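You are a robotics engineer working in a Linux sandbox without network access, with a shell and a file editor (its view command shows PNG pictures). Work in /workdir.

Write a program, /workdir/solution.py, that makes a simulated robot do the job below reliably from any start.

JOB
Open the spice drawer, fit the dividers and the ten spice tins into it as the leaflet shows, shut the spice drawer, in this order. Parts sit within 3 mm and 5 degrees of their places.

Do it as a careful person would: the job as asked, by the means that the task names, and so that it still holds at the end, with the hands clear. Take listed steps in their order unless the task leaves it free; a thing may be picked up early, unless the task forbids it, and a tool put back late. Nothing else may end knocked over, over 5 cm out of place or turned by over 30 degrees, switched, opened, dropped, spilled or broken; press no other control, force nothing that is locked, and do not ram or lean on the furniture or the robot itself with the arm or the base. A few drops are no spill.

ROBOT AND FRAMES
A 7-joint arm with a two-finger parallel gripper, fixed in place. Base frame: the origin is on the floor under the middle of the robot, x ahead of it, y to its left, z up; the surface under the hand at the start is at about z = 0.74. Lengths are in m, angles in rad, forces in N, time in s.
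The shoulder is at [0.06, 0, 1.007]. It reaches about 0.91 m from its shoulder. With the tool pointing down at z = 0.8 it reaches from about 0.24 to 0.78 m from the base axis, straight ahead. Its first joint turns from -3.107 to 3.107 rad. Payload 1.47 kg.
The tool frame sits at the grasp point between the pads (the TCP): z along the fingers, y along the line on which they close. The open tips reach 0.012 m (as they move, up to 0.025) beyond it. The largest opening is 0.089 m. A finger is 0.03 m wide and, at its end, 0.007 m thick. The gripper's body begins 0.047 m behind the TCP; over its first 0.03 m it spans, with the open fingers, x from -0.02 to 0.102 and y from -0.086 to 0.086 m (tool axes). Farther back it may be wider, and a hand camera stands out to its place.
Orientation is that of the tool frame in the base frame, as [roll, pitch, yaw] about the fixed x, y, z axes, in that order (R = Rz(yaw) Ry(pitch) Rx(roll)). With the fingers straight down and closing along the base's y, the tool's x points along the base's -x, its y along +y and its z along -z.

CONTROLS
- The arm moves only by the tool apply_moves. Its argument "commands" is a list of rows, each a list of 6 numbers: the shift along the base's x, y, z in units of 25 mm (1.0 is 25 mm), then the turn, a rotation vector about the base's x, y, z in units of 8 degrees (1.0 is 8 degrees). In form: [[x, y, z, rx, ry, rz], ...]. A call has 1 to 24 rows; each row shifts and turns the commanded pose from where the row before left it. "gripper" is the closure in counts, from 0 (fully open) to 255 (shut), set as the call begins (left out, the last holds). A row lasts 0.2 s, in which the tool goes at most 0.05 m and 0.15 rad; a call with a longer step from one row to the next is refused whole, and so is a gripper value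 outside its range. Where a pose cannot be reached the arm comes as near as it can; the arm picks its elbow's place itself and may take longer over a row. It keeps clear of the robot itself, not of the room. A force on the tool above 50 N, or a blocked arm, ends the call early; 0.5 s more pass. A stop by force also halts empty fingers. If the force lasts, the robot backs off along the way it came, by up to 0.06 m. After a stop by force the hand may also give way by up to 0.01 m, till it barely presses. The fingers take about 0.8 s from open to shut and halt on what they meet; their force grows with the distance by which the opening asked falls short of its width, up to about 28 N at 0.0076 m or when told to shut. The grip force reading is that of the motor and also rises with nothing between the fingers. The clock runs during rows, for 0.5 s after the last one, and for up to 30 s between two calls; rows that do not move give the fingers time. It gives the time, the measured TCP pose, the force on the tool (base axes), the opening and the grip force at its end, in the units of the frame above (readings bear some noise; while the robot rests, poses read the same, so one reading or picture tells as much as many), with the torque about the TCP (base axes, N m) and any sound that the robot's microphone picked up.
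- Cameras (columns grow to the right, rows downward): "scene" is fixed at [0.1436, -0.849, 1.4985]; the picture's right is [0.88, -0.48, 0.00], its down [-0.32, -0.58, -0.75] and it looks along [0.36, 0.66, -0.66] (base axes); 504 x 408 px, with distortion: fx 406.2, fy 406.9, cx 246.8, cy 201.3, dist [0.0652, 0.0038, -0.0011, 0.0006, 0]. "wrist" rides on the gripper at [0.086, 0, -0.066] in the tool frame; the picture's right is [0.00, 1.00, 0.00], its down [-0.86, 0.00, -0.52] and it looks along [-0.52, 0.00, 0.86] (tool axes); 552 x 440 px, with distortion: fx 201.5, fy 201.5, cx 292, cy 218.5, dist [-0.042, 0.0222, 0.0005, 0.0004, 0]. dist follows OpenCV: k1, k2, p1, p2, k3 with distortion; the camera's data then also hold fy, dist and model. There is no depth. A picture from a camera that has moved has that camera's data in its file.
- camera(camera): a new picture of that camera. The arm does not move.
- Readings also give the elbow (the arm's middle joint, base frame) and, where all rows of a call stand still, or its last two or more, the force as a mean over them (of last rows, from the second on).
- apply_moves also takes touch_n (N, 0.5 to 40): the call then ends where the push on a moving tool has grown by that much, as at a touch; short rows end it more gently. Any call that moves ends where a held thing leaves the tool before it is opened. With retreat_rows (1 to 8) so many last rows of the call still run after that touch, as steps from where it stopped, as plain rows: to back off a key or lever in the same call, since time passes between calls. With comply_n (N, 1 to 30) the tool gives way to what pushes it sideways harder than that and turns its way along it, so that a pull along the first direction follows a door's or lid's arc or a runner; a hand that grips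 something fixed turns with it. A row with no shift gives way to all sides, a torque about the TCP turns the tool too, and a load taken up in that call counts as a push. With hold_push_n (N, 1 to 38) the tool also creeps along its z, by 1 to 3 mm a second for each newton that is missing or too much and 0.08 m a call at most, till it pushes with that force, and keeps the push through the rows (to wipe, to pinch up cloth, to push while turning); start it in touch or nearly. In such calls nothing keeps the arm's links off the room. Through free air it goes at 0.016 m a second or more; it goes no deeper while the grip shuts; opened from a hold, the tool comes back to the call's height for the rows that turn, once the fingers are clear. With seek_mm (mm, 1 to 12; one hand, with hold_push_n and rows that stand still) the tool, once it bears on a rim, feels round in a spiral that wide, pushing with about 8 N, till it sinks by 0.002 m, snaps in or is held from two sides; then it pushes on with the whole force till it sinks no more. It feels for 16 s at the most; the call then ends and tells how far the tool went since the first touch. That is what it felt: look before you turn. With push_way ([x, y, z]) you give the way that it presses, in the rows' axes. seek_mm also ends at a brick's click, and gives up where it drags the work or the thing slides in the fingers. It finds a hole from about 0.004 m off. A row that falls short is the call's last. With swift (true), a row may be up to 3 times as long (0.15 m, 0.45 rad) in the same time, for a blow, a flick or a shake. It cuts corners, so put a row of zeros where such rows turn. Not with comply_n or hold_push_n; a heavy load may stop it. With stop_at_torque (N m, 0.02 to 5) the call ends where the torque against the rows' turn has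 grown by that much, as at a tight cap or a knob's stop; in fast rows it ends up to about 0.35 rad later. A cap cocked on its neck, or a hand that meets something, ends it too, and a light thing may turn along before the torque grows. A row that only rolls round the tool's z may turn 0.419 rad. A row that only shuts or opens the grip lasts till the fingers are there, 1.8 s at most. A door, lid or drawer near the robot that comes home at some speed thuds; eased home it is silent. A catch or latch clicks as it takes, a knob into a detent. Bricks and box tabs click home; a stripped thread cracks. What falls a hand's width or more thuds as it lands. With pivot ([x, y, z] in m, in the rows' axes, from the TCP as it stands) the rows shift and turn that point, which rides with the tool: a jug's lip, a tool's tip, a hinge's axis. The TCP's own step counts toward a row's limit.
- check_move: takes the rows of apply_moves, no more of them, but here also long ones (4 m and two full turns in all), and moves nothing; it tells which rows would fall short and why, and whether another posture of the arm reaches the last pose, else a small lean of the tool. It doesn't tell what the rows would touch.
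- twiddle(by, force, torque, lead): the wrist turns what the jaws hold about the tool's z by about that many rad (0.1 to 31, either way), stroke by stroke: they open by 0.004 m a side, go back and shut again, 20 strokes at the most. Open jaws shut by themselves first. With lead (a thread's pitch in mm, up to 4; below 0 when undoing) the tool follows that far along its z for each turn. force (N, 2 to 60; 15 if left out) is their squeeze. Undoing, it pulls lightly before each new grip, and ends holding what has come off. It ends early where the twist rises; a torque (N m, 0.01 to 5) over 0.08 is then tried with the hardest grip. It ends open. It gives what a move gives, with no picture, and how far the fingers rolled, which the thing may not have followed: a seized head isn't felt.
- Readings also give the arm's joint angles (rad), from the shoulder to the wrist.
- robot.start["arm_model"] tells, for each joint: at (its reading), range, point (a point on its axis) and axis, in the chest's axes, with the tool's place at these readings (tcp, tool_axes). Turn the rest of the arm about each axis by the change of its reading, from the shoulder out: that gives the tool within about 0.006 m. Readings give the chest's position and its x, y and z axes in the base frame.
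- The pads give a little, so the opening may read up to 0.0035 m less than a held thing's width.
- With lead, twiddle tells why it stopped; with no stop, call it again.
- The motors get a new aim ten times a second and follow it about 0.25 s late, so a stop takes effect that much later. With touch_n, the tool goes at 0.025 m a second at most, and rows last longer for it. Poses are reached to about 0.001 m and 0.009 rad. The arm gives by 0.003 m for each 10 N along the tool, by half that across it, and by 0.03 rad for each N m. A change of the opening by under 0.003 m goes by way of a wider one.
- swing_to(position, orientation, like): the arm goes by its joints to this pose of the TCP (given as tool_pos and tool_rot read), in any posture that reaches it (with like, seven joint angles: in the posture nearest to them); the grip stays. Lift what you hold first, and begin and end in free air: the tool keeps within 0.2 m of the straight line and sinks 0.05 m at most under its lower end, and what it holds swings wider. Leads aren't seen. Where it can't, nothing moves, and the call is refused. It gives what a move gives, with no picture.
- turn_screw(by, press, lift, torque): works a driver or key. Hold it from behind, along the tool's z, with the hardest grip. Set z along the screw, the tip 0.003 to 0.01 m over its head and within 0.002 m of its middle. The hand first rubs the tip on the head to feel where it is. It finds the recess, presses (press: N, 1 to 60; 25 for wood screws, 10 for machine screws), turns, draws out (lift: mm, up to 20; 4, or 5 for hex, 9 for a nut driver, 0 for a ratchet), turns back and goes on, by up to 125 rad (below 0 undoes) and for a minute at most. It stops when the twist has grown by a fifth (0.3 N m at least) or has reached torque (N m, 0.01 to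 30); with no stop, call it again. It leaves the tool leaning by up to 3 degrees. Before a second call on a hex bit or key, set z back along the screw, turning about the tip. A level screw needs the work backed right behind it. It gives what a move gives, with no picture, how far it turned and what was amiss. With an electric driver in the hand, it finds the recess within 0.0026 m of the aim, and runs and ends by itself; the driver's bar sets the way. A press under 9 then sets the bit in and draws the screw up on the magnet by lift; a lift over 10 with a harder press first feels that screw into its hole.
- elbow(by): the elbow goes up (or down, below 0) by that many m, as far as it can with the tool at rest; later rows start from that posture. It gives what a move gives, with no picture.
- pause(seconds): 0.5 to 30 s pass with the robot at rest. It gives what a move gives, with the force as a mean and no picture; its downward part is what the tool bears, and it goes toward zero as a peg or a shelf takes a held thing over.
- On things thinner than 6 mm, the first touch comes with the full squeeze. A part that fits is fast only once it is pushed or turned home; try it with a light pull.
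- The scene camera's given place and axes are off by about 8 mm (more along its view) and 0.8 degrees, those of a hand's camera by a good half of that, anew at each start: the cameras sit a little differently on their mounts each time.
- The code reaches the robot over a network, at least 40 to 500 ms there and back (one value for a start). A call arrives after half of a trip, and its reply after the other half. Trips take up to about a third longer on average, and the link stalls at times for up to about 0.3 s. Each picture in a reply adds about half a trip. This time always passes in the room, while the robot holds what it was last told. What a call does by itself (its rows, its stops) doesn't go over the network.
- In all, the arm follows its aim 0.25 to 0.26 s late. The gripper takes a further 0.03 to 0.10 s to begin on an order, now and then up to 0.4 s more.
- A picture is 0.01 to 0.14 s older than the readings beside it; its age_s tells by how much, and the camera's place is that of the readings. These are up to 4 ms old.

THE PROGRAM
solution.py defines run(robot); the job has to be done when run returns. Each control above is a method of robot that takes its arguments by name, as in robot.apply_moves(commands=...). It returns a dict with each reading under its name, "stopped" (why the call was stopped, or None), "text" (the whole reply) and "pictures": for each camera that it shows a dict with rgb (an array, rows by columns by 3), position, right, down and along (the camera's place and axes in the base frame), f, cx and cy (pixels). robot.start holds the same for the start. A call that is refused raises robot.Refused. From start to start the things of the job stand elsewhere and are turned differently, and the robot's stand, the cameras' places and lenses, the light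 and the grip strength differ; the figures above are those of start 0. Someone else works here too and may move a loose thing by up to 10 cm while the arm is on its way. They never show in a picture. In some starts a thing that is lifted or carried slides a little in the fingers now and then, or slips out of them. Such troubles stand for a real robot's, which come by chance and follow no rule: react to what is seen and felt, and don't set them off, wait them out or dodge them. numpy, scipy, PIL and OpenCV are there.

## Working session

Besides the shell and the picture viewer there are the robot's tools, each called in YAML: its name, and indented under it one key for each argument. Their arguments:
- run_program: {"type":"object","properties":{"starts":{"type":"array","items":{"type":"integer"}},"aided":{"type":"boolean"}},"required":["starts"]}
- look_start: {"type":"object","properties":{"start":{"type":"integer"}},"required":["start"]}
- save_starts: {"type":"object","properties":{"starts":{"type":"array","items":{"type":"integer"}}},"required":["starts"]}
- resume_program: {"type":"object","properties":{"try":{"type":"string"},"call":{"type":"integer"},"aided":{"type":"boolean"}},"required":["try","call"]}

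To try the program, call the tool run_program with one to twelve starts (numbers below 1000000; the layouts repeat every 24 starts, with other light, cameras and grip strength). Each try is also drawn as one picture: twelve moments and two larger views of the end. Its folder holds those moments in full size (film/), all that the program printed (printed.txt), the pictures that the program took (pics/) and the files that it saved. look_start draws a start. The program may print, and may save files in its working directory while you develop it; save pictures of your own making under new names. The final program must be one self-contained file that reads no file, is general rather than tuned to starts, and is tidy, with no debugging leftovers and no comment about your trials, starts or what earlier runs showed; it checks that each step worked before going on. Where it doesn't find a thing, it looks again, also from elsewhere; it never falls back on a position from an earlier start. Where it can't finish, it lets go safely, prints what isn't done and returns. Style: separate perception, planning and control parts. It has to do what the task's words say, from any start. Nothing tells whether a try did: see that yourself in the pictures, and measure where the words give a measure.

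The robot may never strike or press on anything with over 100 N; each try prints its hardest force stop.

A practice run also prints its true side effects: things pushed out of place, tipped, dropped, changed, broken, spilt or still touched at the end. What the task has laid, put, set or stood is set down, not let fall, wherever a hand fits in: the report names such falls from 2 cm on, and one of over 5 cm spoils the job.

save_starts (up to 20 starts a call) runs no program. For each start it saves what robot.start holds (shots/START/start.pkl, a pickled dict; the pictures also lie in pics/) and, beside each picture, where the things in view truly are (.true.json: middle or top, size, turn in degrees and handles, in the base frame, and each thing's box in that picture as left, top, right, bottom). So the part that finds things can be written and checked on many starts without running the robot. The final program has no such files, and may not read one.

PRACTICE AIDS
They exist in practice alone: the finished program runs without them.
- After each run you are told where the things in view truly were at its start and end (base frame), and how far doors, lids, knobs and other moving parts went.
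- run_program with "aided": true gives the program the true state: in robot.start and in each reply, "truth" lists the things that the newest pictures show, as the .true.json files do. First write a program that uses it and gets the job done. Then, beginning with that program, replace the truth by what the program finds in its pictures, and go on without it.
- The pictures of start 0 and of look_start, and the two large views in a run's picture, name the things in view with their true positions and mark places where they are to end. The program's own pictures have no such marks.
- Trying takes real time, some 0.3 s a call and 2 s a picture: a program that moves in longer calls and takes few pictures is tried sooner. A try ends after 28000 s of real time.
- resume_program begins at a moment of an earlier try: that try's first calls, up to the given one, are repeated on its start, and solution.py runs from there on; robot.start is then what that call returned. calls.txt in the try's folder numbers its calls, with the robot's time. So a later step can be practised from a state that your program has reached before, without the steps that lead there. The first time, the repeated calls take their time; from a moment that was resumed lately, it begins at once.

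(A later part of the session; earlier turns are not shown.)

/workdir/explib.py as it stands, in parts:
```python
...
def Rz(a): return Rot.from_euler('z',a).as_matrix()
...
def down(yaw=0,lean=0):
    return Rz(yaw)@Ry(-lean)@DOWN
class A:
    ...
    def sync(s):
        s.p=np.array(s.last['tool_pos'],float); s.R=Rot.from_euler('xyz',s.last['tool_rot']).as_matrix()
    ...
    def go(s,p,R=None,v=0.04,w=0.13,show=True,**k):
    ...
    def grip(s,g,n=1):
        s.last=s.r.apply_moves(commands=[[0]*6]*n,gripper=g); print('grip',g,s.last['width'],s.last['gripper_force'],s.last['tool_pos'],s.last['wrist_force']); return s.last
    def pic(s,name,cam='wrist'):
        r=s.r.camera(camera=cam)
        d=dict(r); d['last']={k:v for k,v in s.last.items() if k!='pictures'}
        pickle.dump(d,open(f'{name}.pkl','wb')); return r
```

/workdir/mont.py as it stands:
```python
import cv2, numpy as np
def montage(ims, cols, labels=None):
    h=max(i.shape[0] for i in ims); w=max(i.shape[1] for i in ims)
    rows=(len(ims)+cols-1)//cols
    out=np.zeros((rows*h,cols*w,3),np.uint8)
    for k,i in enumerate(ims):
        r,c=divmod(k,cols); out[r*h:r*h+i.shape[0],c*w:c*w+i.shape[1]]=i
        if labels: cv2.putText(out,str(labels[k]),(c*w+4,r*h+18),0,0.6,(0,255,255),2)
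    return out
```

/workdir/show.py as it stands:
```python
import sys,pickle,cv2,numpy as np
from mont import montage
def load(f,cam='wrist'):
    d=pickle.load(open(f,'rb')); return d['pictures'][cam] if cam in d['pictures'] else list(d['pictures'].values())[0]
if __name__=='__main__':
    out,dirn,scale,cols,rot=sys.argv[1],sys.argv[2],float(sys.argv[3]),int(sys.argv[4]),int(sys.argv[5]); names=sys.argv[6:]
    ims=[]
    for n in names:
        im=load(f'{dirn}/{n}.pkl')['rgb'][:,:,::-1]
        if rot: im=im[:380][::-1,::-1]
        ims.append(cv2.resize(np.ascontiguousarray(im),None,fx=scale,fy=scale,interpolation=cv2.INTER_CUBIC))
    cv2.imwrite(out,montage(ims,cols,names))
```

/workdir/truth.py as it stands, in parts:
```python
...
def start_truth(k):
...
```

View /workdir/pics/a.png

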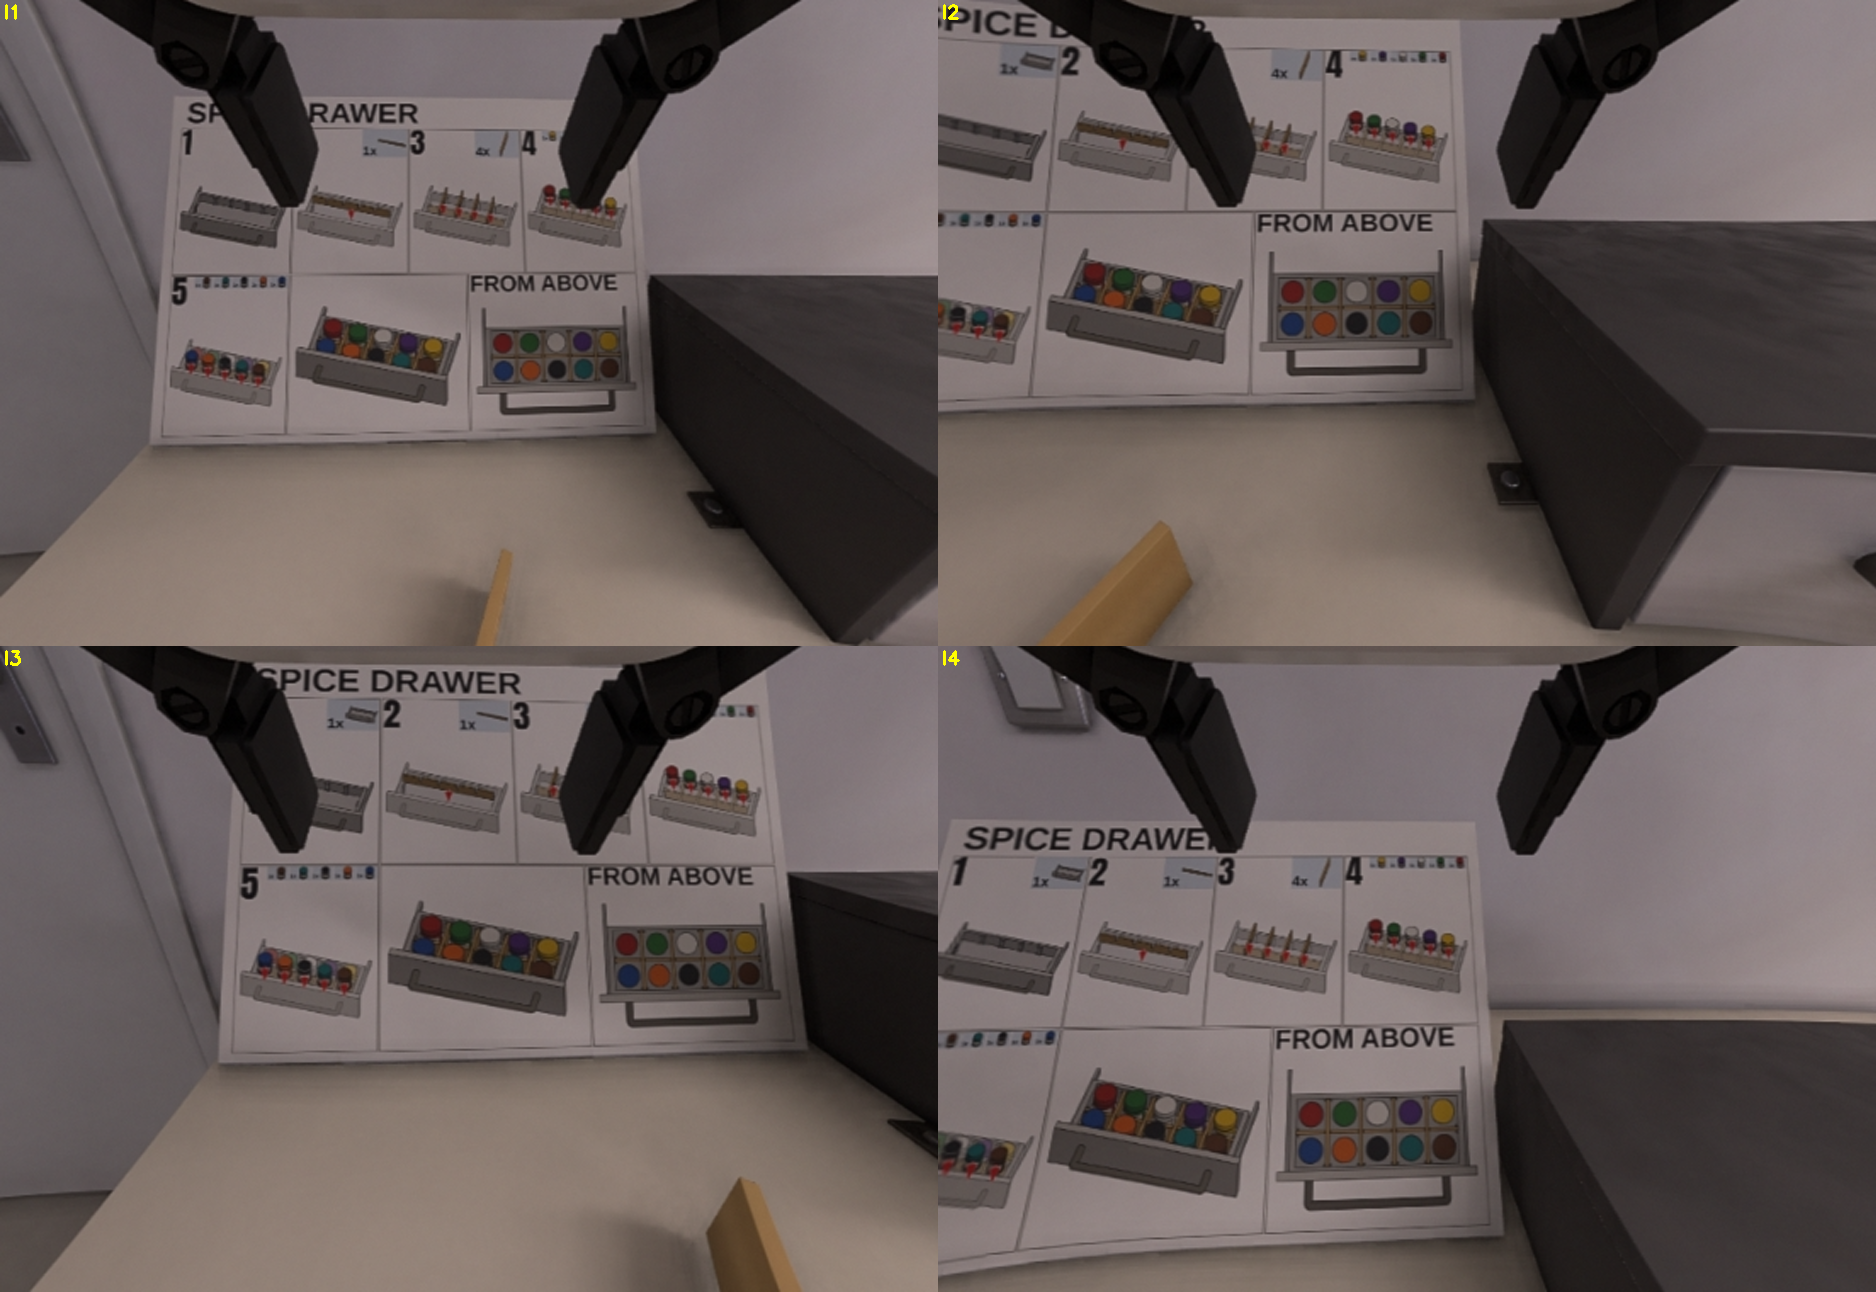

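View /workdir/pics/b.png

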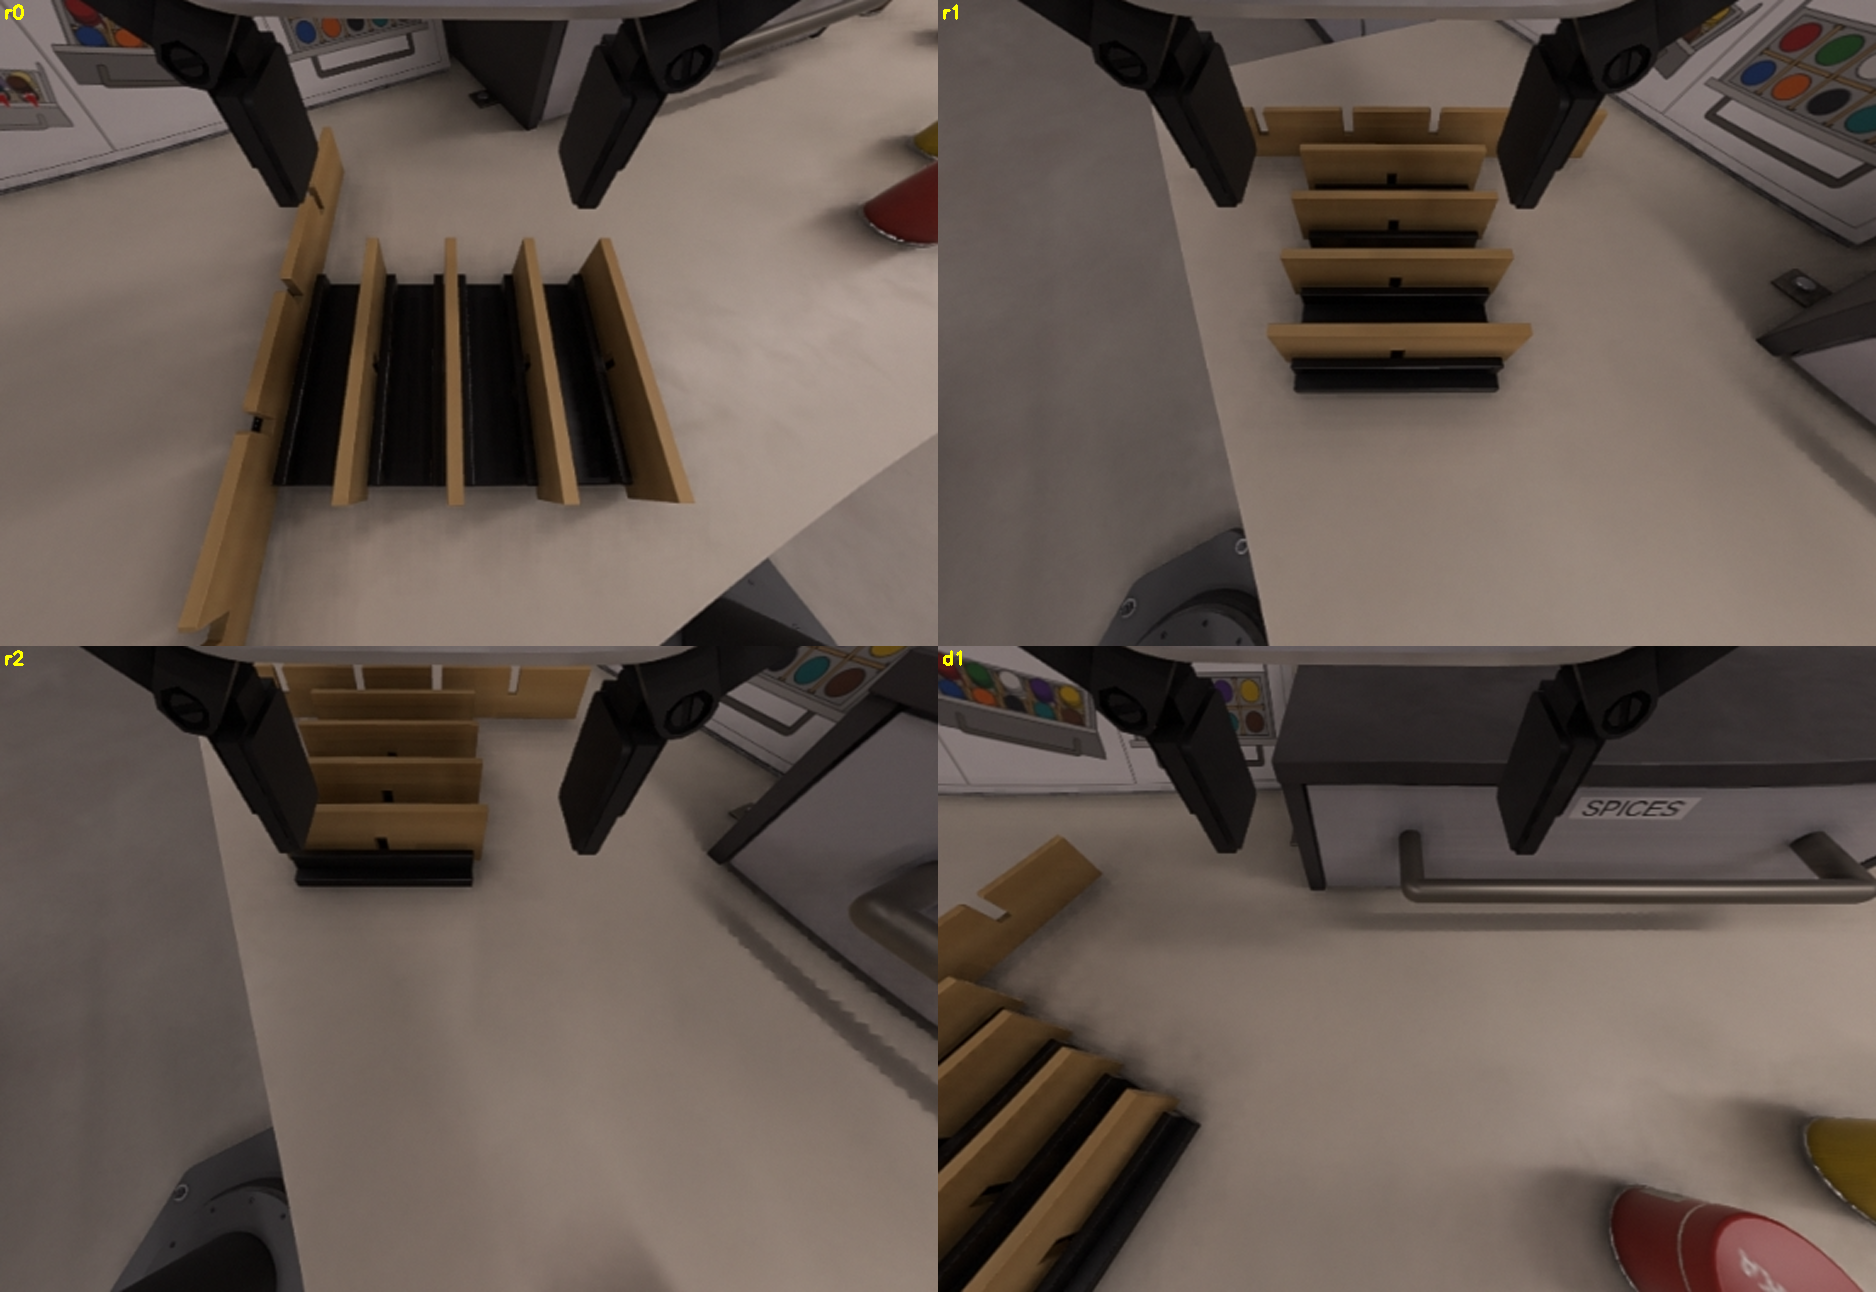

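```bash
cd /workdir; cat > geo.py <<'E'
import numpy as np, cv2, pickle
def K(p): return np.array([[p['f'],0,p['cx']],[0,p.get('fy',p['f']),p['cy']],[0,0,1.]])
def Rc(p): return np.array([p['right'],p['down'],p['along']],float)
def proj(p,X):
    X=np.asarray(X,float); q=(X-np.array(p['position']))@Rc(p).T
    z=np.maximum(q[...,2],1e-3); x=q[...,0]/z; y=q[...,1]/z; r2=np.minimum(x*x+y*y,9); k1,k2,p1,p2,k3=p['dist']
    f=1+k1*r2+k2*r2**2+k3*r2**3
    return np.stack([p['f']*(x*f+2*p1*x*y+p2*(r2+2*x*x))+p['cx'],p['fy']*(y*f+p1*(r2+2*y*y)+2*p2*x*y)+p['cy']],-1)
def ray(p,uv):
    uv=np.asarray(uv,float).reshape(-1,1,2)
    n=cv2.undistortPointsIter(uv,K(p),np.array(p['dist'],float),None,None,(3,50,1e-9)).reshape(-1,2)
    return np.c_[n,np.ones(len(n))]@Rc(p)
def hit(p,uv,z):
    d=ray(p,uv); c=np.array(p['position']); return c+d*((z-c[2])/d[:,2])[:,None]
def warp(p,o,u,v,w,h,res):
    j,i=np.meshgrid(np.arange(w),np.arange(h))
    X=np.array(o)+res*(j[...,None]*np.array(u)+i[...,None]*np.array(v))
    m=proj(p,X).astype(np.float32)
    return cv2.remap(np.ascontiguousarray(p['rgb'][:,:,::-1]),m[...,0],m[...,1],cv2.INTER_CUBIC)
def tri(obs):
    A=np.zeros((3,3));b=np.zeros(3)
    for p,uv in obs:
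        d=ray(p,uv)[0]; d/=np.linalg.norm(d); M=np.eye(3)-np.outer(d,d); A+=M; b+=M@np.array(p['position'])
    return np.linalg.solve(A,b)
E
python -c "
from geo import *; from show import load; from truth import *; from mont import montage
P={n:load(f'runs/003_start0/{n}.pkl') for n in ['l1','l2','l3','l4']}
def f(n,x,y):
    ox,oy={'l1':(0,0),'l2':(938,0),'l3':(0,646),'l4':(938,646)}[n]
    return P[n],(551-((x-ox+.5)/1.7-.5),379-((y-oy+.5)/1.7-.5))
red=tri([f('l1',503,342),f('l2',1292,291),f('l3',626,943),f('l4',1310,1114)]);print(red)
yel=tri([f('l1',608,341),f('l2',1420,290),f('l3',745,942),f('l4',1443,1111)]);print(yel)
blu=tri([f('l1',503,370),f('l2',1291,324),f('l3',629,976),f('l4',1310,1151)]);print(blu)
print('BL',tri([f('l1',151,445),f('l3',219,1063)]),'BR',tri([f('l1',656,433),f('l2',1474,399),f('l3',807,1050),f('l4',1503,1235)]),'TR',tri([f('l1',630,101),f('l4',1475,823)]))
v=blu-red; v[1]=0; v/=np.linalg.norm(v); print(v)
ims=[]
for k in list(range(32))+[48,49]:
    T=start_truth(k); d=T['spice drawer']; a=-np.array(d['axis']); a/=np.linalg.norm(a); b=np.array([-a[1],a[0],0]); h=np.array(d['handles'][0])
    M=np.c_[a,b,[0,0,1]]; o=h+M@(red-np.array([0.606,-0.07,0.798])+np.array([0,0.07,0])-0.07*v)
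    s=pickle.load(open(f'shots/{k}/start.pkl','rb'))
    ims.append(np.vstack([warp(s['pictures'][c],o,-b,M@v,240,150,0.001) for c in ['scene','wrist']]))
cv2.imwrite('pics/a.png',montage(ims,8,list(range(32))+[48,49]))
"
cat explib.py > solution.py; cat >> solution.py <<'E'
def exact(a,p,R=None,n=3,**k):
    R=a.R if R is None else R
    a.go(p,R,**k)
    for i in range(n):
        a.sync(); a.go(p,R)
def run(robot):
    a=A(robot)
    T={t['name']:t for t in robot.start['truth']}
    d=T['spice drawer']; h=np.array(d['handles'][0]); ax=-np.array(d['axis']); ax/=np.linalg.norm(ax); yaw=np.arctan2(ax[1],ax[0]); M=Rz(yaw)
    W=lambda x,y,z: np.r_[(h+M@np.array([x,y,0]))[:2],z]
    for n,t in T.items():
        if n.endswith('tin'):
            q=M.T@(np.array(t['centre'])-h)
            if abs(q[1])<0.2 and q[0]>-0.22:
                c=np.array(t['centre'])
                exact(a,[c[0],c[1],0.86],down(yaw),gripper=40); a.pic('t0')
                exact(a,[c[0],c[1],0.795],n=1); a.pic('t1'); a.grip(255); a.pic('t2')
                a.go([c[0],c[1],0.9]); a.pic('t3'); a.go(W(0.12,0.0,0.96)); a.go(W(0.12,0.0,0.88),v=0.01,touch_n=4); print(a.last['text']); a.grip(40); a.sync(); a.go(a.p+[0,0,0.08])
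    a.go(W(-0.01,0,0.95),down(yaw)); a.pic('h0')
    exact(a,W(0,0,0.9),down(yaw+np.pi/2),gripper=150,n=1); a.pic('h1')
    exact(a,W(0,0,0.805),v=0.01,n=1); a.grip(255); a.pic('h2')
    for x in [0.02,0.06,0.1,0.14,0.165]:
        a.go(W(-x,0,0.805),v=0.01); print(a.last['wrist_force'],[t for t in a.last['truth'] if t['name']=='spice drawer'])
    a.go(W(-0.19,0,0.805),v=0.005,touch_n=6); print(a.last['text'],[t for t in a.last['truth'] if t['name']=='spice drawer'])
    a.grip(150); a.sync(); a.go(a.p+[0,0,0.08]); a.pic('o0'); a.pic('s0','scene')
    a.go(W(-0.05,0,0.93),down(yaw),gripper=0); a.pic('o1')
    a.go(W(-0.03,0.1,0.88),down(yaw)); a.pic('o2')
    a.go(W(-0.03,-0.1,0.88),down(yaw)); a.pic('o3')
    a.go(W(-0.08,0.0,0.87),down(yaw)); a.pic('o4')
    a.go(W(-0.08,0.12,0.87),down(yaw+np.pi/2)); a.pic('o5')
    a.go(W(-0.08,0.0,0.93),down(yaw+np.pi/2)); a.pic('o6')
    a.go(W(-0.1,0.0,0.93),down(yaw+np.pi)); a.pic('o7')
    a.go(W(-0.12,0.1,0.87),down(yaw+np.pi)); a.pic('o8')
    a.go(W(-0.08,-0.12,0.87),down(yaw+np.pi*1.5)); a.pic('o9')
    a.go(W(-0.08,0.0,0.9),down(yaw+np.pi),gripper=255); a.go(W(-0.08,0.0,0.9),down(yaw+np.pi/2)); a.go(W(-0.08,0.0,0.9),down(yaw)); 
    a.go(W(-0.08,0.0,0.75),v=0.005,touch_n=3);print(a.last['text']); a.pic('o10'); a.go(W(-0.08,0.0,0.9))
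    a.go(W(-0.08,0.22,0.9)); a.go(W(-0.08,0.22,0.75),v=0.005,touch_n=3);print(a.last['text']); a.go(W(-0.08,0.22,0.9))
E
```

```text
[0.80989129 0.28564212 0.81095281]
[0.81458262 0.19246357 0.80906336]
[0.79767159 0.28531054 0.7908292 ]
BL [0.76035432 0.57185412 0.74359332] BR [0.77633502 0.15369968 0.74071228] TR [0.93483224 0.15576008 1.00075789]
[-0.51903366  0.         -0.8547538 ]
```

View /workdir/pics/a.png

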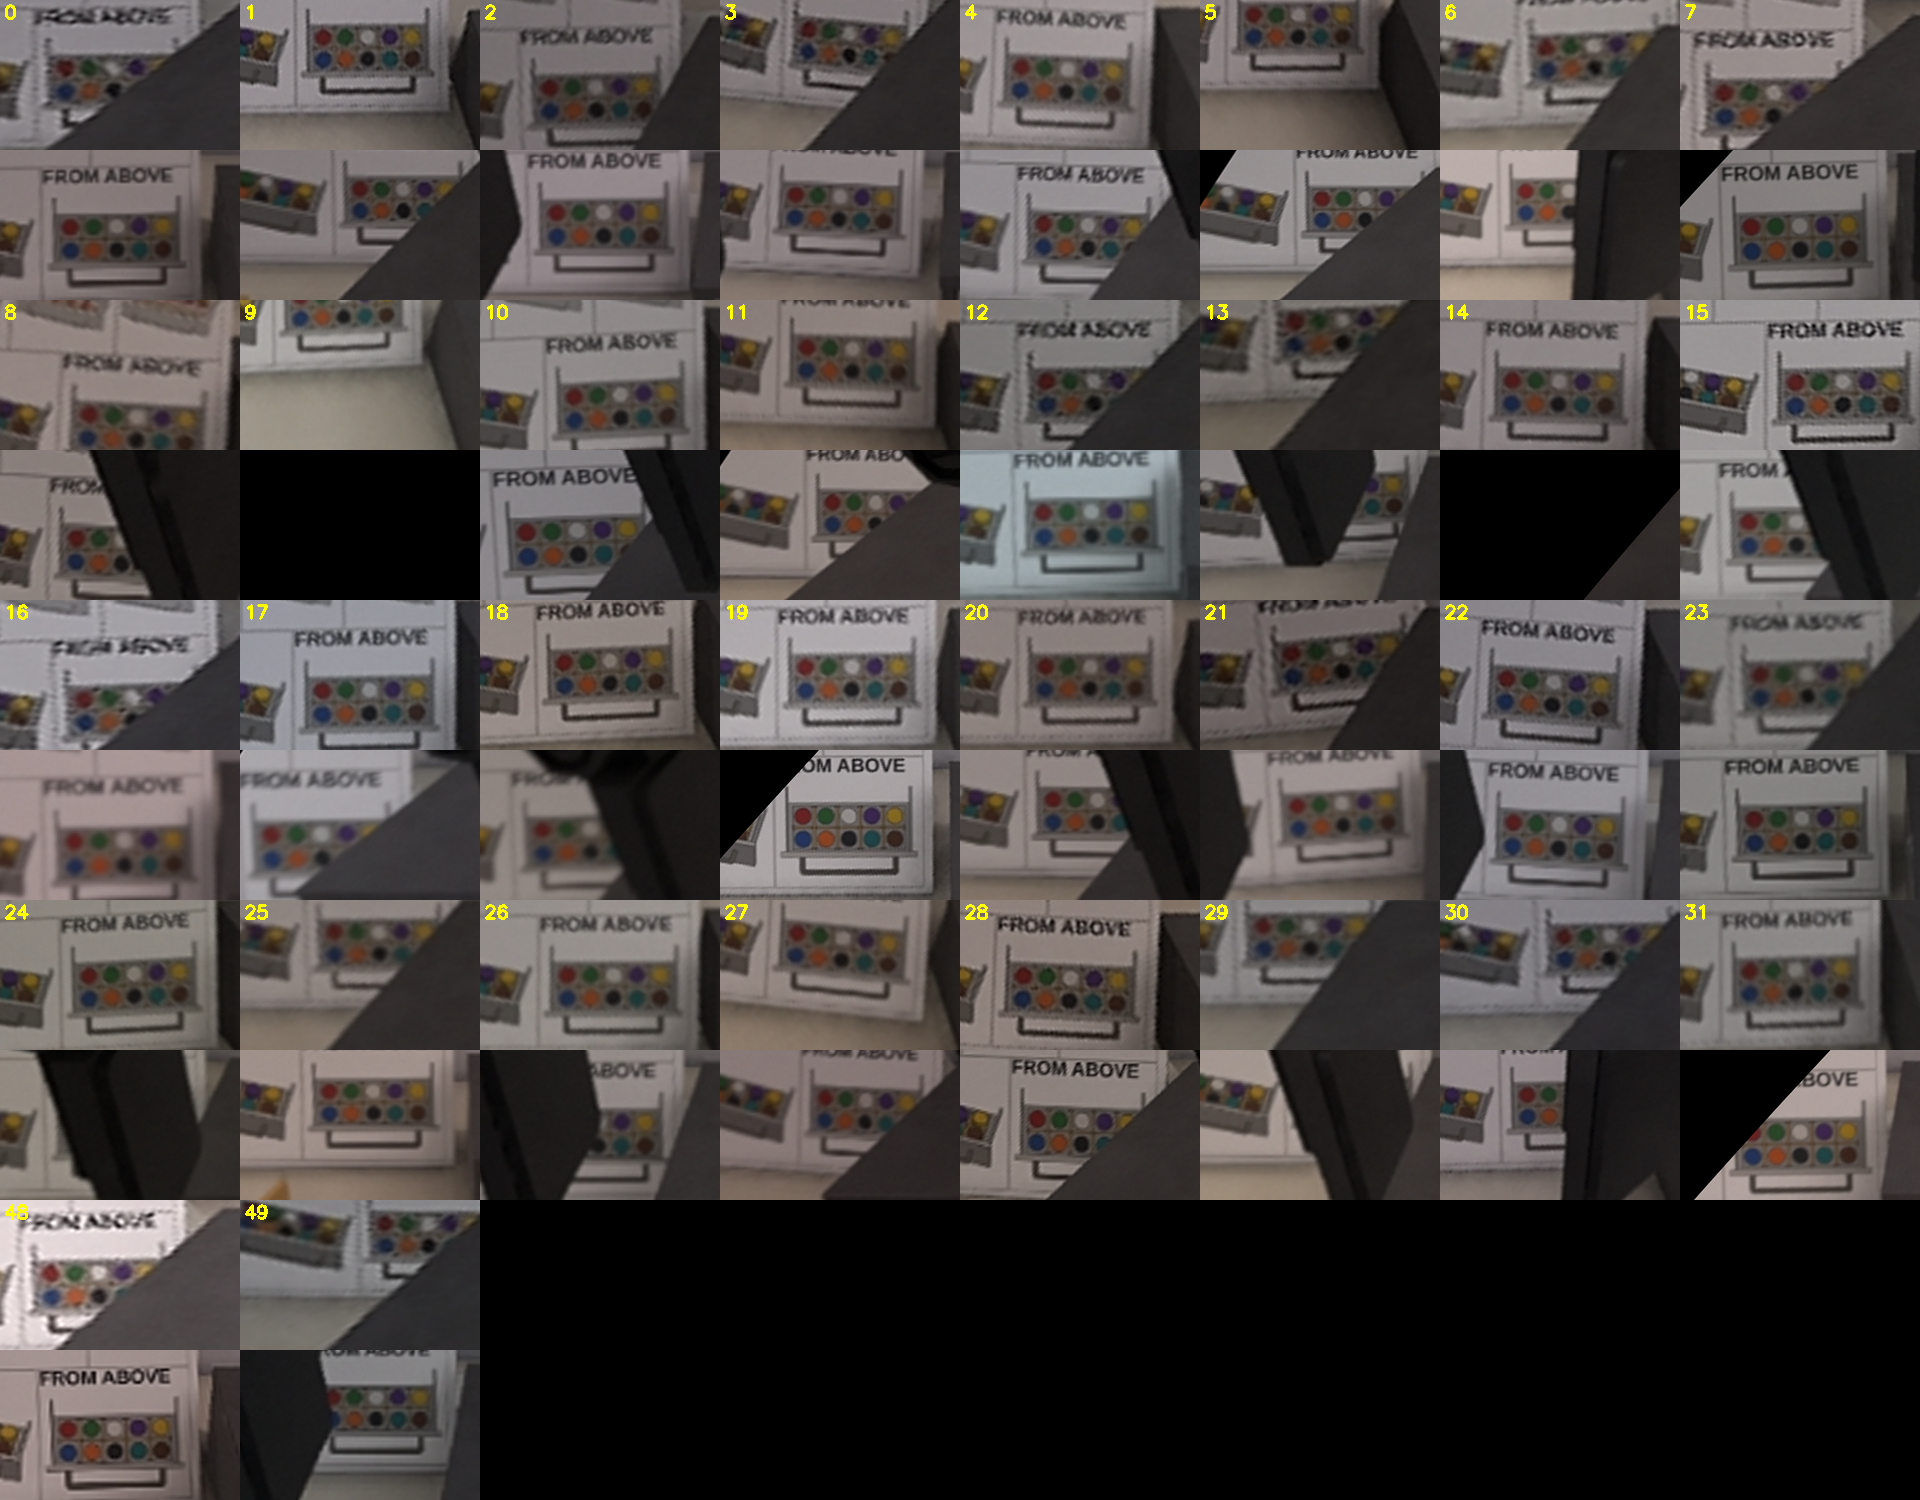

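run_program:
  starts: [22]
  aided: true

```text
start 22: the program ran to its end; ended at 82 s after 63 calls; force stops 0; side effects: none; picture: runs/004_start22/film.png
truly, at the start (base frame, m): spice drawer middle [0.648, 0.08, 0.781], slid to 0.0 (shut 0.0, open 0.175); long divider middle [0.484, 0.528, 0.768], turned -4.0 degrees; short divider middle [0.482, 0.486, 0.768], turned -4.0 degrees; short divider middle [0.479, 0.444, 0.768], turned -4.0 degrees; short divider middle [0.476, 0.402, 0.768], turned -4.0 degrees; short divider middle [0.474, 0.36, 0.768], turned -4.0 degrees; paprika tin middle [0.542, -0.45, 0.77], turned 34.0 degrees; basil tin middle [0.682, -0.206, 0.77], turned 97.0 degrees; salt tin middle [0.409, -0.353, 0.77], turned 158.0 degrees; sumac tin middle [0.519, -0.151, 0.77], turned 132.0 degrees; curry tin middle [0.38, -0.052, 0.77], turned 116.0 degrees; poppy seed tin middle [0.541, -0.227, 0.77], turned 105.0 degrees; turmeric tin middle [0.321, -0.308, 0.77], turned 62.0 degrees; pepper tin middle [0.43, -0.261, 0.77], turned 68.0 degrees; mint tin middle [0.545, -0.33, 0.77], turned -120.0 degrees; cinnamon tin middle [0.393, -0.456, 0.77], turned -66.0 degrees
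truly, at the end (base frame, m): spice drawer middle [0.648, 0.08, 0.781], slid to 0.0 (shut 0.0, open 0.175); long divider middle [0.484, 0.528, 0.768], turned -4.0 degrees; short divider middle [0.482, 0.486, 0.768], turned -4.0 degrees; short divider middle [0.479, 0.444, 0.768], turned -4.0 degrees; short divider middle [0.476, 0.402, 0.768], turned -4.0 degrees; short divider middle [0.474, 0.36, 0.768], turned -4.0 degrees; paprika tin middle [0.542, -0.45, 0.77], turned 34.0 degrees; salt tin middle [0.409, -0.353, 0.77], turned 158.0 degrees; sumac tin middle [0.519, -0.151, 0.77], turned 132.0 degrees; pepper tin middle [0.43, -0.261, 0.77], turned 68.0 degrees; mint tin middle [0.545, -0.33, 0.77], turned -120.0 degrees; cinnamon tin middle [0.393, -0.456, 0.77], turned -66.0 degrees; divider rack middle [0.479, 0.444, 0.75], turned -94.0 degrees; leaflet middle [0.818, 0.505, 0.873], turned -95.0 degrees
truly, parts that move: spice drawer slides from 0 (shut) to 175 (open) mm: 0 at the start, 0 to 0 on the way, 0 at the end
, 1.0]]
stopped in row 7: the force on the tool changed by as much as was asked; the commanded pose now lies on the row's line, as far along as the tool got
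time: 68.3
tool_pos: [0.4563, 0.3699, 0.8123]
tool_rot: [3.138, -0.003, -0.234]
wrist_force: [-0.2, -0.2, 1.0]
wrist_torque: [0.01, -0.01, 0.0]
width: 0.0
gripper_force: 21.4
joint angles: [2.843, -1.639, -1.393, 1.822, -1.595, 1.765, 1.749]
elbow: [0.3525, -0.0395, 0.9995]
joints allow a turn about the tool's z of: [1.222, -4.712]
chest position: [0.0001, -0.0001, 1.007]
chest axes: [[1.0, 0.0, 0.0], [0.0, 1.0, 0.0], [0.0, 0.0, 1.0]]
stopped in row 7: the force on the tool changed by as much as was asked; the commanded pose now lies on the row's line, as far along as the tool got
go [0.476 0.08  0.9  ] err mm [0.2 1.5 3.1] deg [0. 0. 0.] None F [-0.5, 0.4, -0.6] w 0.0 t 71.5 []
go [0.476 0.3   0.9  ] err mm [ 1.8 -1.4  1.6] deg [-0.18 -0.02 -0.12] None F [0.7, -0.7, 0.4] w 0.0 t 73.4 []
go [0.476 0.3   0.75 ] err mm [ 0.3  0.5 14.4] deg [-0.01 -0.06 -0.  ] stopped in row 6: the force on the tool changed by as much as was asked; the commanded pose now lies on the row's line, as far along as the tool got F [-0.1, -0.2, 0.5] w 0.0 t 80.8 []
time: 80.8
tool_pos: [0.4763, 0.3005, 0.7644]
tool_rot: [3.138, -0.004, -0.234]
wrist_force: [-0.1, -0.2, 0.5]
wrist_torque: [-0.01, -0.02, -0.01]
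width: 0.0
gripper_force: 20.8
joint angles: [2.621, -1.682, -1.492, 1.955, -1.648, 1.689, 1.658]
elbow: [0.3389, -0.101, 0.978]
joints allow a turn about the tool's z of: [1.396, -4.712]
chest position: [0.0001, -0.0001, 1.007]
chest axes: [[1.0, 0.0, 0.0], [0.0, 1.0, 0.0], [0.0, 0.0, 1.0]]
stopped in row 6: the force on the tool changed by as much as was asked; the commanded pose now lies on the row's line, as far along as the tool got
time: 80.8
tool_pos: [0.4763, 0.3005, 0.7644]
tool_rot: [3.138, -0.004, -0.234]
wrist_force: [-0.1, -0.2, 0.5]
wrist_torque: [-0.01, -0.02, -0.01]
width: 0.0
gripper_force: 20.8
joint angles: [2.621, -1.682, -1.492, 1.955, -1.648, 1.689, 1.658]
elbow: [0.3389, -0.101, 0.978]
joints allow a turn about the tool's z of: [1.396, -4.712]
chest position: [0.0001, -0.0001, 1.007]
chest axes: [[1.0, 0.0, 0.0], [0.0, 1.0, 0.0], [0.0, 0.0, 1.0]]
stopped in row 6: the force on the tool changed by as much as was asked; the commanded pose now lies on the row's line, as far along as the tool got
go [0.476 0.3   0.9  ] err mm [-0.  -1.3  1. ] deg [-0.01 -0.06 -0.  ] None F [0.1, 0.5, 0.6] w 0.0 t 82.2 []
```

```bash
cd /workdir; grep -E '^(go|grip |\[|joint ang)' runs/004_start22/printed.txt | cut -c1-210 | head -60; python show.py pics/a.png runs/004_start22 1.0 3 1 t0 t1 t2 h0 h1 h2
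```

```text
go [ 0.38  -0.052  0.86 ] err mm [ 1.9  0.5 -2. ] deg [0.09 0.11 0.09] None F [-0.1, 0.3, -0.4] w 0.0746 t 2.6 []
go [ 0.38  -0.052  0.86 ] err mm [-0.6 -0.6  0.8] deg [-0.03  0.   -0.03] None F [-0.3, 0.5, 0.4] w 0.0746 t 3.5 []
go [ 0.38  -0.052  0.86 ] err mm [-0.1  0.9  1.1] deg [-0.03  0.   -0.03] None F [0.1, -1.0, -0.5] w 0.0746 t 4.3 []
go [ 0.38  -0.052  0.86 ] err mm [-0.5 -0.5  0. ] deg [-0.03  0.   -0.03] None F [0.4, 0.6, -0.1] w 0.0746 t 5.2 []
go [ 0.38  -0.052  0.795] err mm [ 1.4 -1.4 -1.9] deg [ 0.03  0.23 -0.09] None F [0.4, -0.5, 0.7] w 0.0746 t 6.4 []
go [ 0.38  -0.052  0.795] err mm [-0.5 -0.7  0.4] deg [-0.38 -0.4  -0.02] None F [0.1, -0.5, 0.2] w 0.0746 t 7.3 []
grip 255 0.0447 26.2 [0.3799, -0.0524, 0.7955] [-0.1, -0.2, -0.1]
go [ 0.38  -0.052  0.9  ] err mm [-1.1  2.3  0.3] deg [-0.02 -0.29  0.09] None F [0.8, -0.3, -1.2] w 0.0447 t 10.8 []
go [0.676 0.08  0.96 ] err mm [-2.   0.6  2.5] deg [-0.09 -0.29  0.02] None F [-1.1, -0.1, -0.4] w 0.0447 t 14.0 []
go [0.676 0.08  0.88 ] err mm [-3.4  1.9 29.3] deg [-0.02 -0.4   0.02] stopped in row 6: the force on the tool changed by as much as was asked; the commanded pose now lies on the row's line, as far along as the
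joint angles: [2.616, -0.773, -2.176, 1.426, -0.646, 1.271, -2.651]
joint angles: [2.616, -0.773, -2.176, 1.426, -0.646, 1.271, -2.651]
grip 40 0.0748 0.0 [0.6726, 0.0819, 0.9093] [0.0, -0.8, 0.2]
go [0.6726 0.0819 0.9893] err mm [ 0.3 -1.1 -1.6] deg [0.   0.   0.07] None F [1.4, 0.3, -0.3] w 0.0748 t 19.4 []
go [0.546 0.08  0.95 ] err mm [ 2.2 -0.9 -2.1] deg [-0.02 -0.4   0.02] None F [-0.2, -0.5, 0.0] w 0.0748 t 20.8 []
go [0.556 0.08  0.9  ] err mm [-3.2 -1.5 20.7] deg [ -0.18  -0.16 -37.71] None F [-0.4, 0.4, -0.2] w 0.0368 t 24.1 []
go [0.556 0.08  0.9  ] err mm [-3.6 -2.2 20.6] deg [-1.00e-02 -3.00e-02 -3.72e+01] None F [-0.7, 0.2, 1.2] w 0.0368 t 25.7 []
go [0.556 0.08  0.805] err mm [ -2.9  -3.4 111.4] deg [-1.000e-02 -3.000e-02 -3.771e+01] None F [-0.4, -0.1, 0.5] w 0.0368 t 26.8 []
go [0.556 0.08  0.805] err mm [ -3.   -3.5 111.3] deg [ -0.12   0.   -37.71] None F [0.2, -1.0, -0.7] w 0.0368 t 27.7 []
grip 255 0.0 21.1 [0.553, 0.0765, 0.9163] [0.1, 0.4, -0.2]
go [0.536 0.08  0.805] err mm [ -3.6  -2.9 110.3] deg [ -0.14  -0.05 -37.71] None F [0.1, -0.4, 0.4] w 0.0 t 30.4 []
[0.1, -0.4, 0.4] [{'name': 'spice drawer', 'centre': [0.648, 0.08, 0.781], 'handles': [[0.556, 0.08, 0.798]], 'moves': 'slides', 'axis': [-1.0, 0.0, 0.0], 'now': 0.0, 'shut_open': [0.0, 0.175]}]
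go [0.496 0.08  0.805] err mm [ -3.1  -2.3 111.8] deg [ -0.14  -0.05 -37.83] None F [-0.3, 0.5, -0.3] w 0.0 t 31.9 []
[-0.3, 0.5, -0.3] [{'name': 'spice drawer', 'centre': [0.648, 0.08, 0.781], 'handles': [[0.556, 0.08, 0.798]], 'moves': 'slides', 'axis': [-1.0, 0.0, 0.0], 'now': 0.0, 'shut_open': [0.0, 0.175]}]
go [0.456 0.08  0.805] err mm [ -4.9  -2.4 111.9] deg [-3.000e-02 -9.000e-02 -3.771e+01] None F [0.1, -0.7, 0.2] w 0.0 t 33.3 []
[0.1, -0.7, 0.2] [{'name': 'spice drawer', 'centre': [0.648, 0.08, 0.781], 'handles': [[0.556, 0.08, 0.798]], 'moves': 'slides', 'axis': [-1.0, 0.0, 0.0], 'now': 0.0, 'shut_open': [0.0, 0.175]}]
go [0.416 0.08  0.805] err mm [ -5.1  -3.1 112.1] deg [ -0.14  -0.05 -37.71] None F [-0.4, 0.1, -0.3] w 0.0 t 35.1 []
[-0.4, 0.1, -0.3] [{'name': 'spice drawer', 'centre': [0.648, 0.08, 0.781], 'handles': [[0.556, 0.08, 0.798]], 'moves': 'slides', 'axis': [-1.0, 0.0, 0.0], 'now': 0.0, 'shut_open': [0.0, 0.175]}]
go [0.391 0.08  0.805] err mm [ -3.9  -3.1 111. ] deg [-3.000e-02 -9.000e-02 -3.771e+01] None F [0.4, 0.4, 0.2] w 0.0 t 36.4 []
[0.4, 0.4, 0.2] [{'name': 'spice drawer', 'centre': [0.648, 0.08, 0.781], 'handles': [[0.556, 0.08, 0.798]], 'moves': 'slides', 'axis': [-1.0, 0.0, 0.0], 'now': 0.0, 'shut_open': [0.0, 0.175]}]
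go [0.366 0.08  0.805] err mm [ -3.   -3.8 111.4] deg [ -0.14  -0.05 -37.71] None F [0.2, -0.5, 0.1] w 0.0 t 38.1 []
joint angles: [1.922, -1.763, -1.0, 2.506, -1.21, 2.059, -2.733]
grip 150 0.0367 0.0 [0.3631, 0.0762, 0.9164] [-0.7, -0.7, 0.3]
go [0.3631 0.0762 0.9964] err mm [ 1.9  1.6 -1. ] deg [ 0.06 -0.12  0.  ] None F [0.4, -0.3, -0.6] w 0.0367 t 40.5 []
go [0.506 0.08  0.93 ] err mm [ 0.9  0.7 -0.7] deg [0.15 0.46 0.21] None F [0.0, -1.0, 0.0] w 0.0883 t 43.1 []
go [0.526 0.18  0.88 ] err mm [-1.1  1.7 -2.8] deg [-0.03  0.   -0.21] None F [-0.3, -0.2, 0.4] w 0.0883 t 44.7 []
go [ 0.526 -0.02   0.88 ] err mm [-3.2  0.6  2.8] deg [ 0.38 -0.11  0.03] None F [0.0, 0.0, 0.1] w 0.0883 t 46.5 []
go [0.476 0.08  0.87 ] err mm [-0.5 -1.   2.8] deg [ 0.03 -0.11 -0.21] None F [0.0, 0.6, 0.2] w 0.0883 t 48.0 []
go [0.476 0.2   0.87 ] err mm [  0.1 -27.1  -0.1] deg [  0.18   0.35 -20.41] None F [-0.3, 0.2, 0.1] w 0.0883 t 51.1 []
go [0.476 0.08  0.93 ] err mm [ -0.1  89.8 -59.8] deg [  0.06   0.32 -20.47] None F [-1.1, 1.4, 0.3] w 0.0883 t 52.2 []
go [0.456 0.08  0.93 ] err mm [ 19.9  89.8 -59.7] deg [  -0.21    0.31 -110.47] None F [0.2, -1.0, -0.2] w 0.0883 t 53.3 []
go [0.436 0.18  0.87 ] err mm [ 21.1  89.1 -56.8] deg [-4.1000e-01  1.0000e-02 -1.1058e+02] None F [0.4, 0.0, -1.0] w 0.0883 t 54.8 []
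go [ 0.476 -0.04   0.87 ] err mm [-16.6 290.9 -58.5] deg [ 5.5000e-01 -7.0000e-02  1.6641e+02] None F [0.6, -0.5, -0.2] w 0.0883 t 56.1 []
go [0.476 0.08  0.9  ] err mm [-20.  289.7 -60.1] deg [  0.55  -0.37 166.39] None F [-0.4, -0.6, 0.1] w 0.0 t 59.6 []
go [0.476 0.08  0.9  ] err mm [-19.7 290.2 -60. ] deg [ -0.33  -0.21 166.6 ] None F [-0.1, 0.3, 1.5] w 0.0 t 62.8 []
go [0.476 0.08  0.9  ] err mm [-20.2 289.9 -60.4] deg [ -0.21   0.33 166.59] None F [-0.1, -0.1, -0.5] w 0.0 t 66.1 []
go [0.476 0.08  0.75 ] err mm [-19.7 289.9  62.3] deg [ -0.21   0.33 166.59] stopped in row 7: the force on the tool changed by as much as was asked; the commanded pose now lies on the row's line, as far along 
joint angles: [2.843, -1.639, -1.393, 1.822, -1.595, 1.765, 1.749]
joint angles: [2.843, -1.639, -1.393, 1.822, -1.595, 1.765, 1.749]
go [0.476 0.08  0.9  ] err mm [0.2 1.5 3.1] deg [0. 0. 0.] None F [-0.5, 0.4, -0.6] w 0.0 t 71.5 []
go [0.476 0.3   0.9  ] err mm [ 1.8 -1.4  1.6] deg [-0.18 -0.02 -0.12] None F [0.7, -0.7, 0.4] w 0.0 t 73.4 []
go [0.476 0.3   0.75 ] err mm [ 0.3  0.5 14.4] deg [-0.01 -0.06 -0.  ] stopped in row 6: the force on the tool changed by as much as was asked; the commanded pose now lies on the row's line, as far along as the
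joint angles: [2.621, -1.682, -1.492, 1.955, -1.648, 1.689, 1.658]
joint angles: [2.621, -1.682, -1.492, 1.955, -1.648, 1.689, 1.658]
go [0.476 0.3   0.9  ] err mm [-0.  -1.3  1. ] deg [-0.01 -0.06 -0.  ] None F [0.1, 0.5, 0.6] w 0.0 t 82.2 []
```

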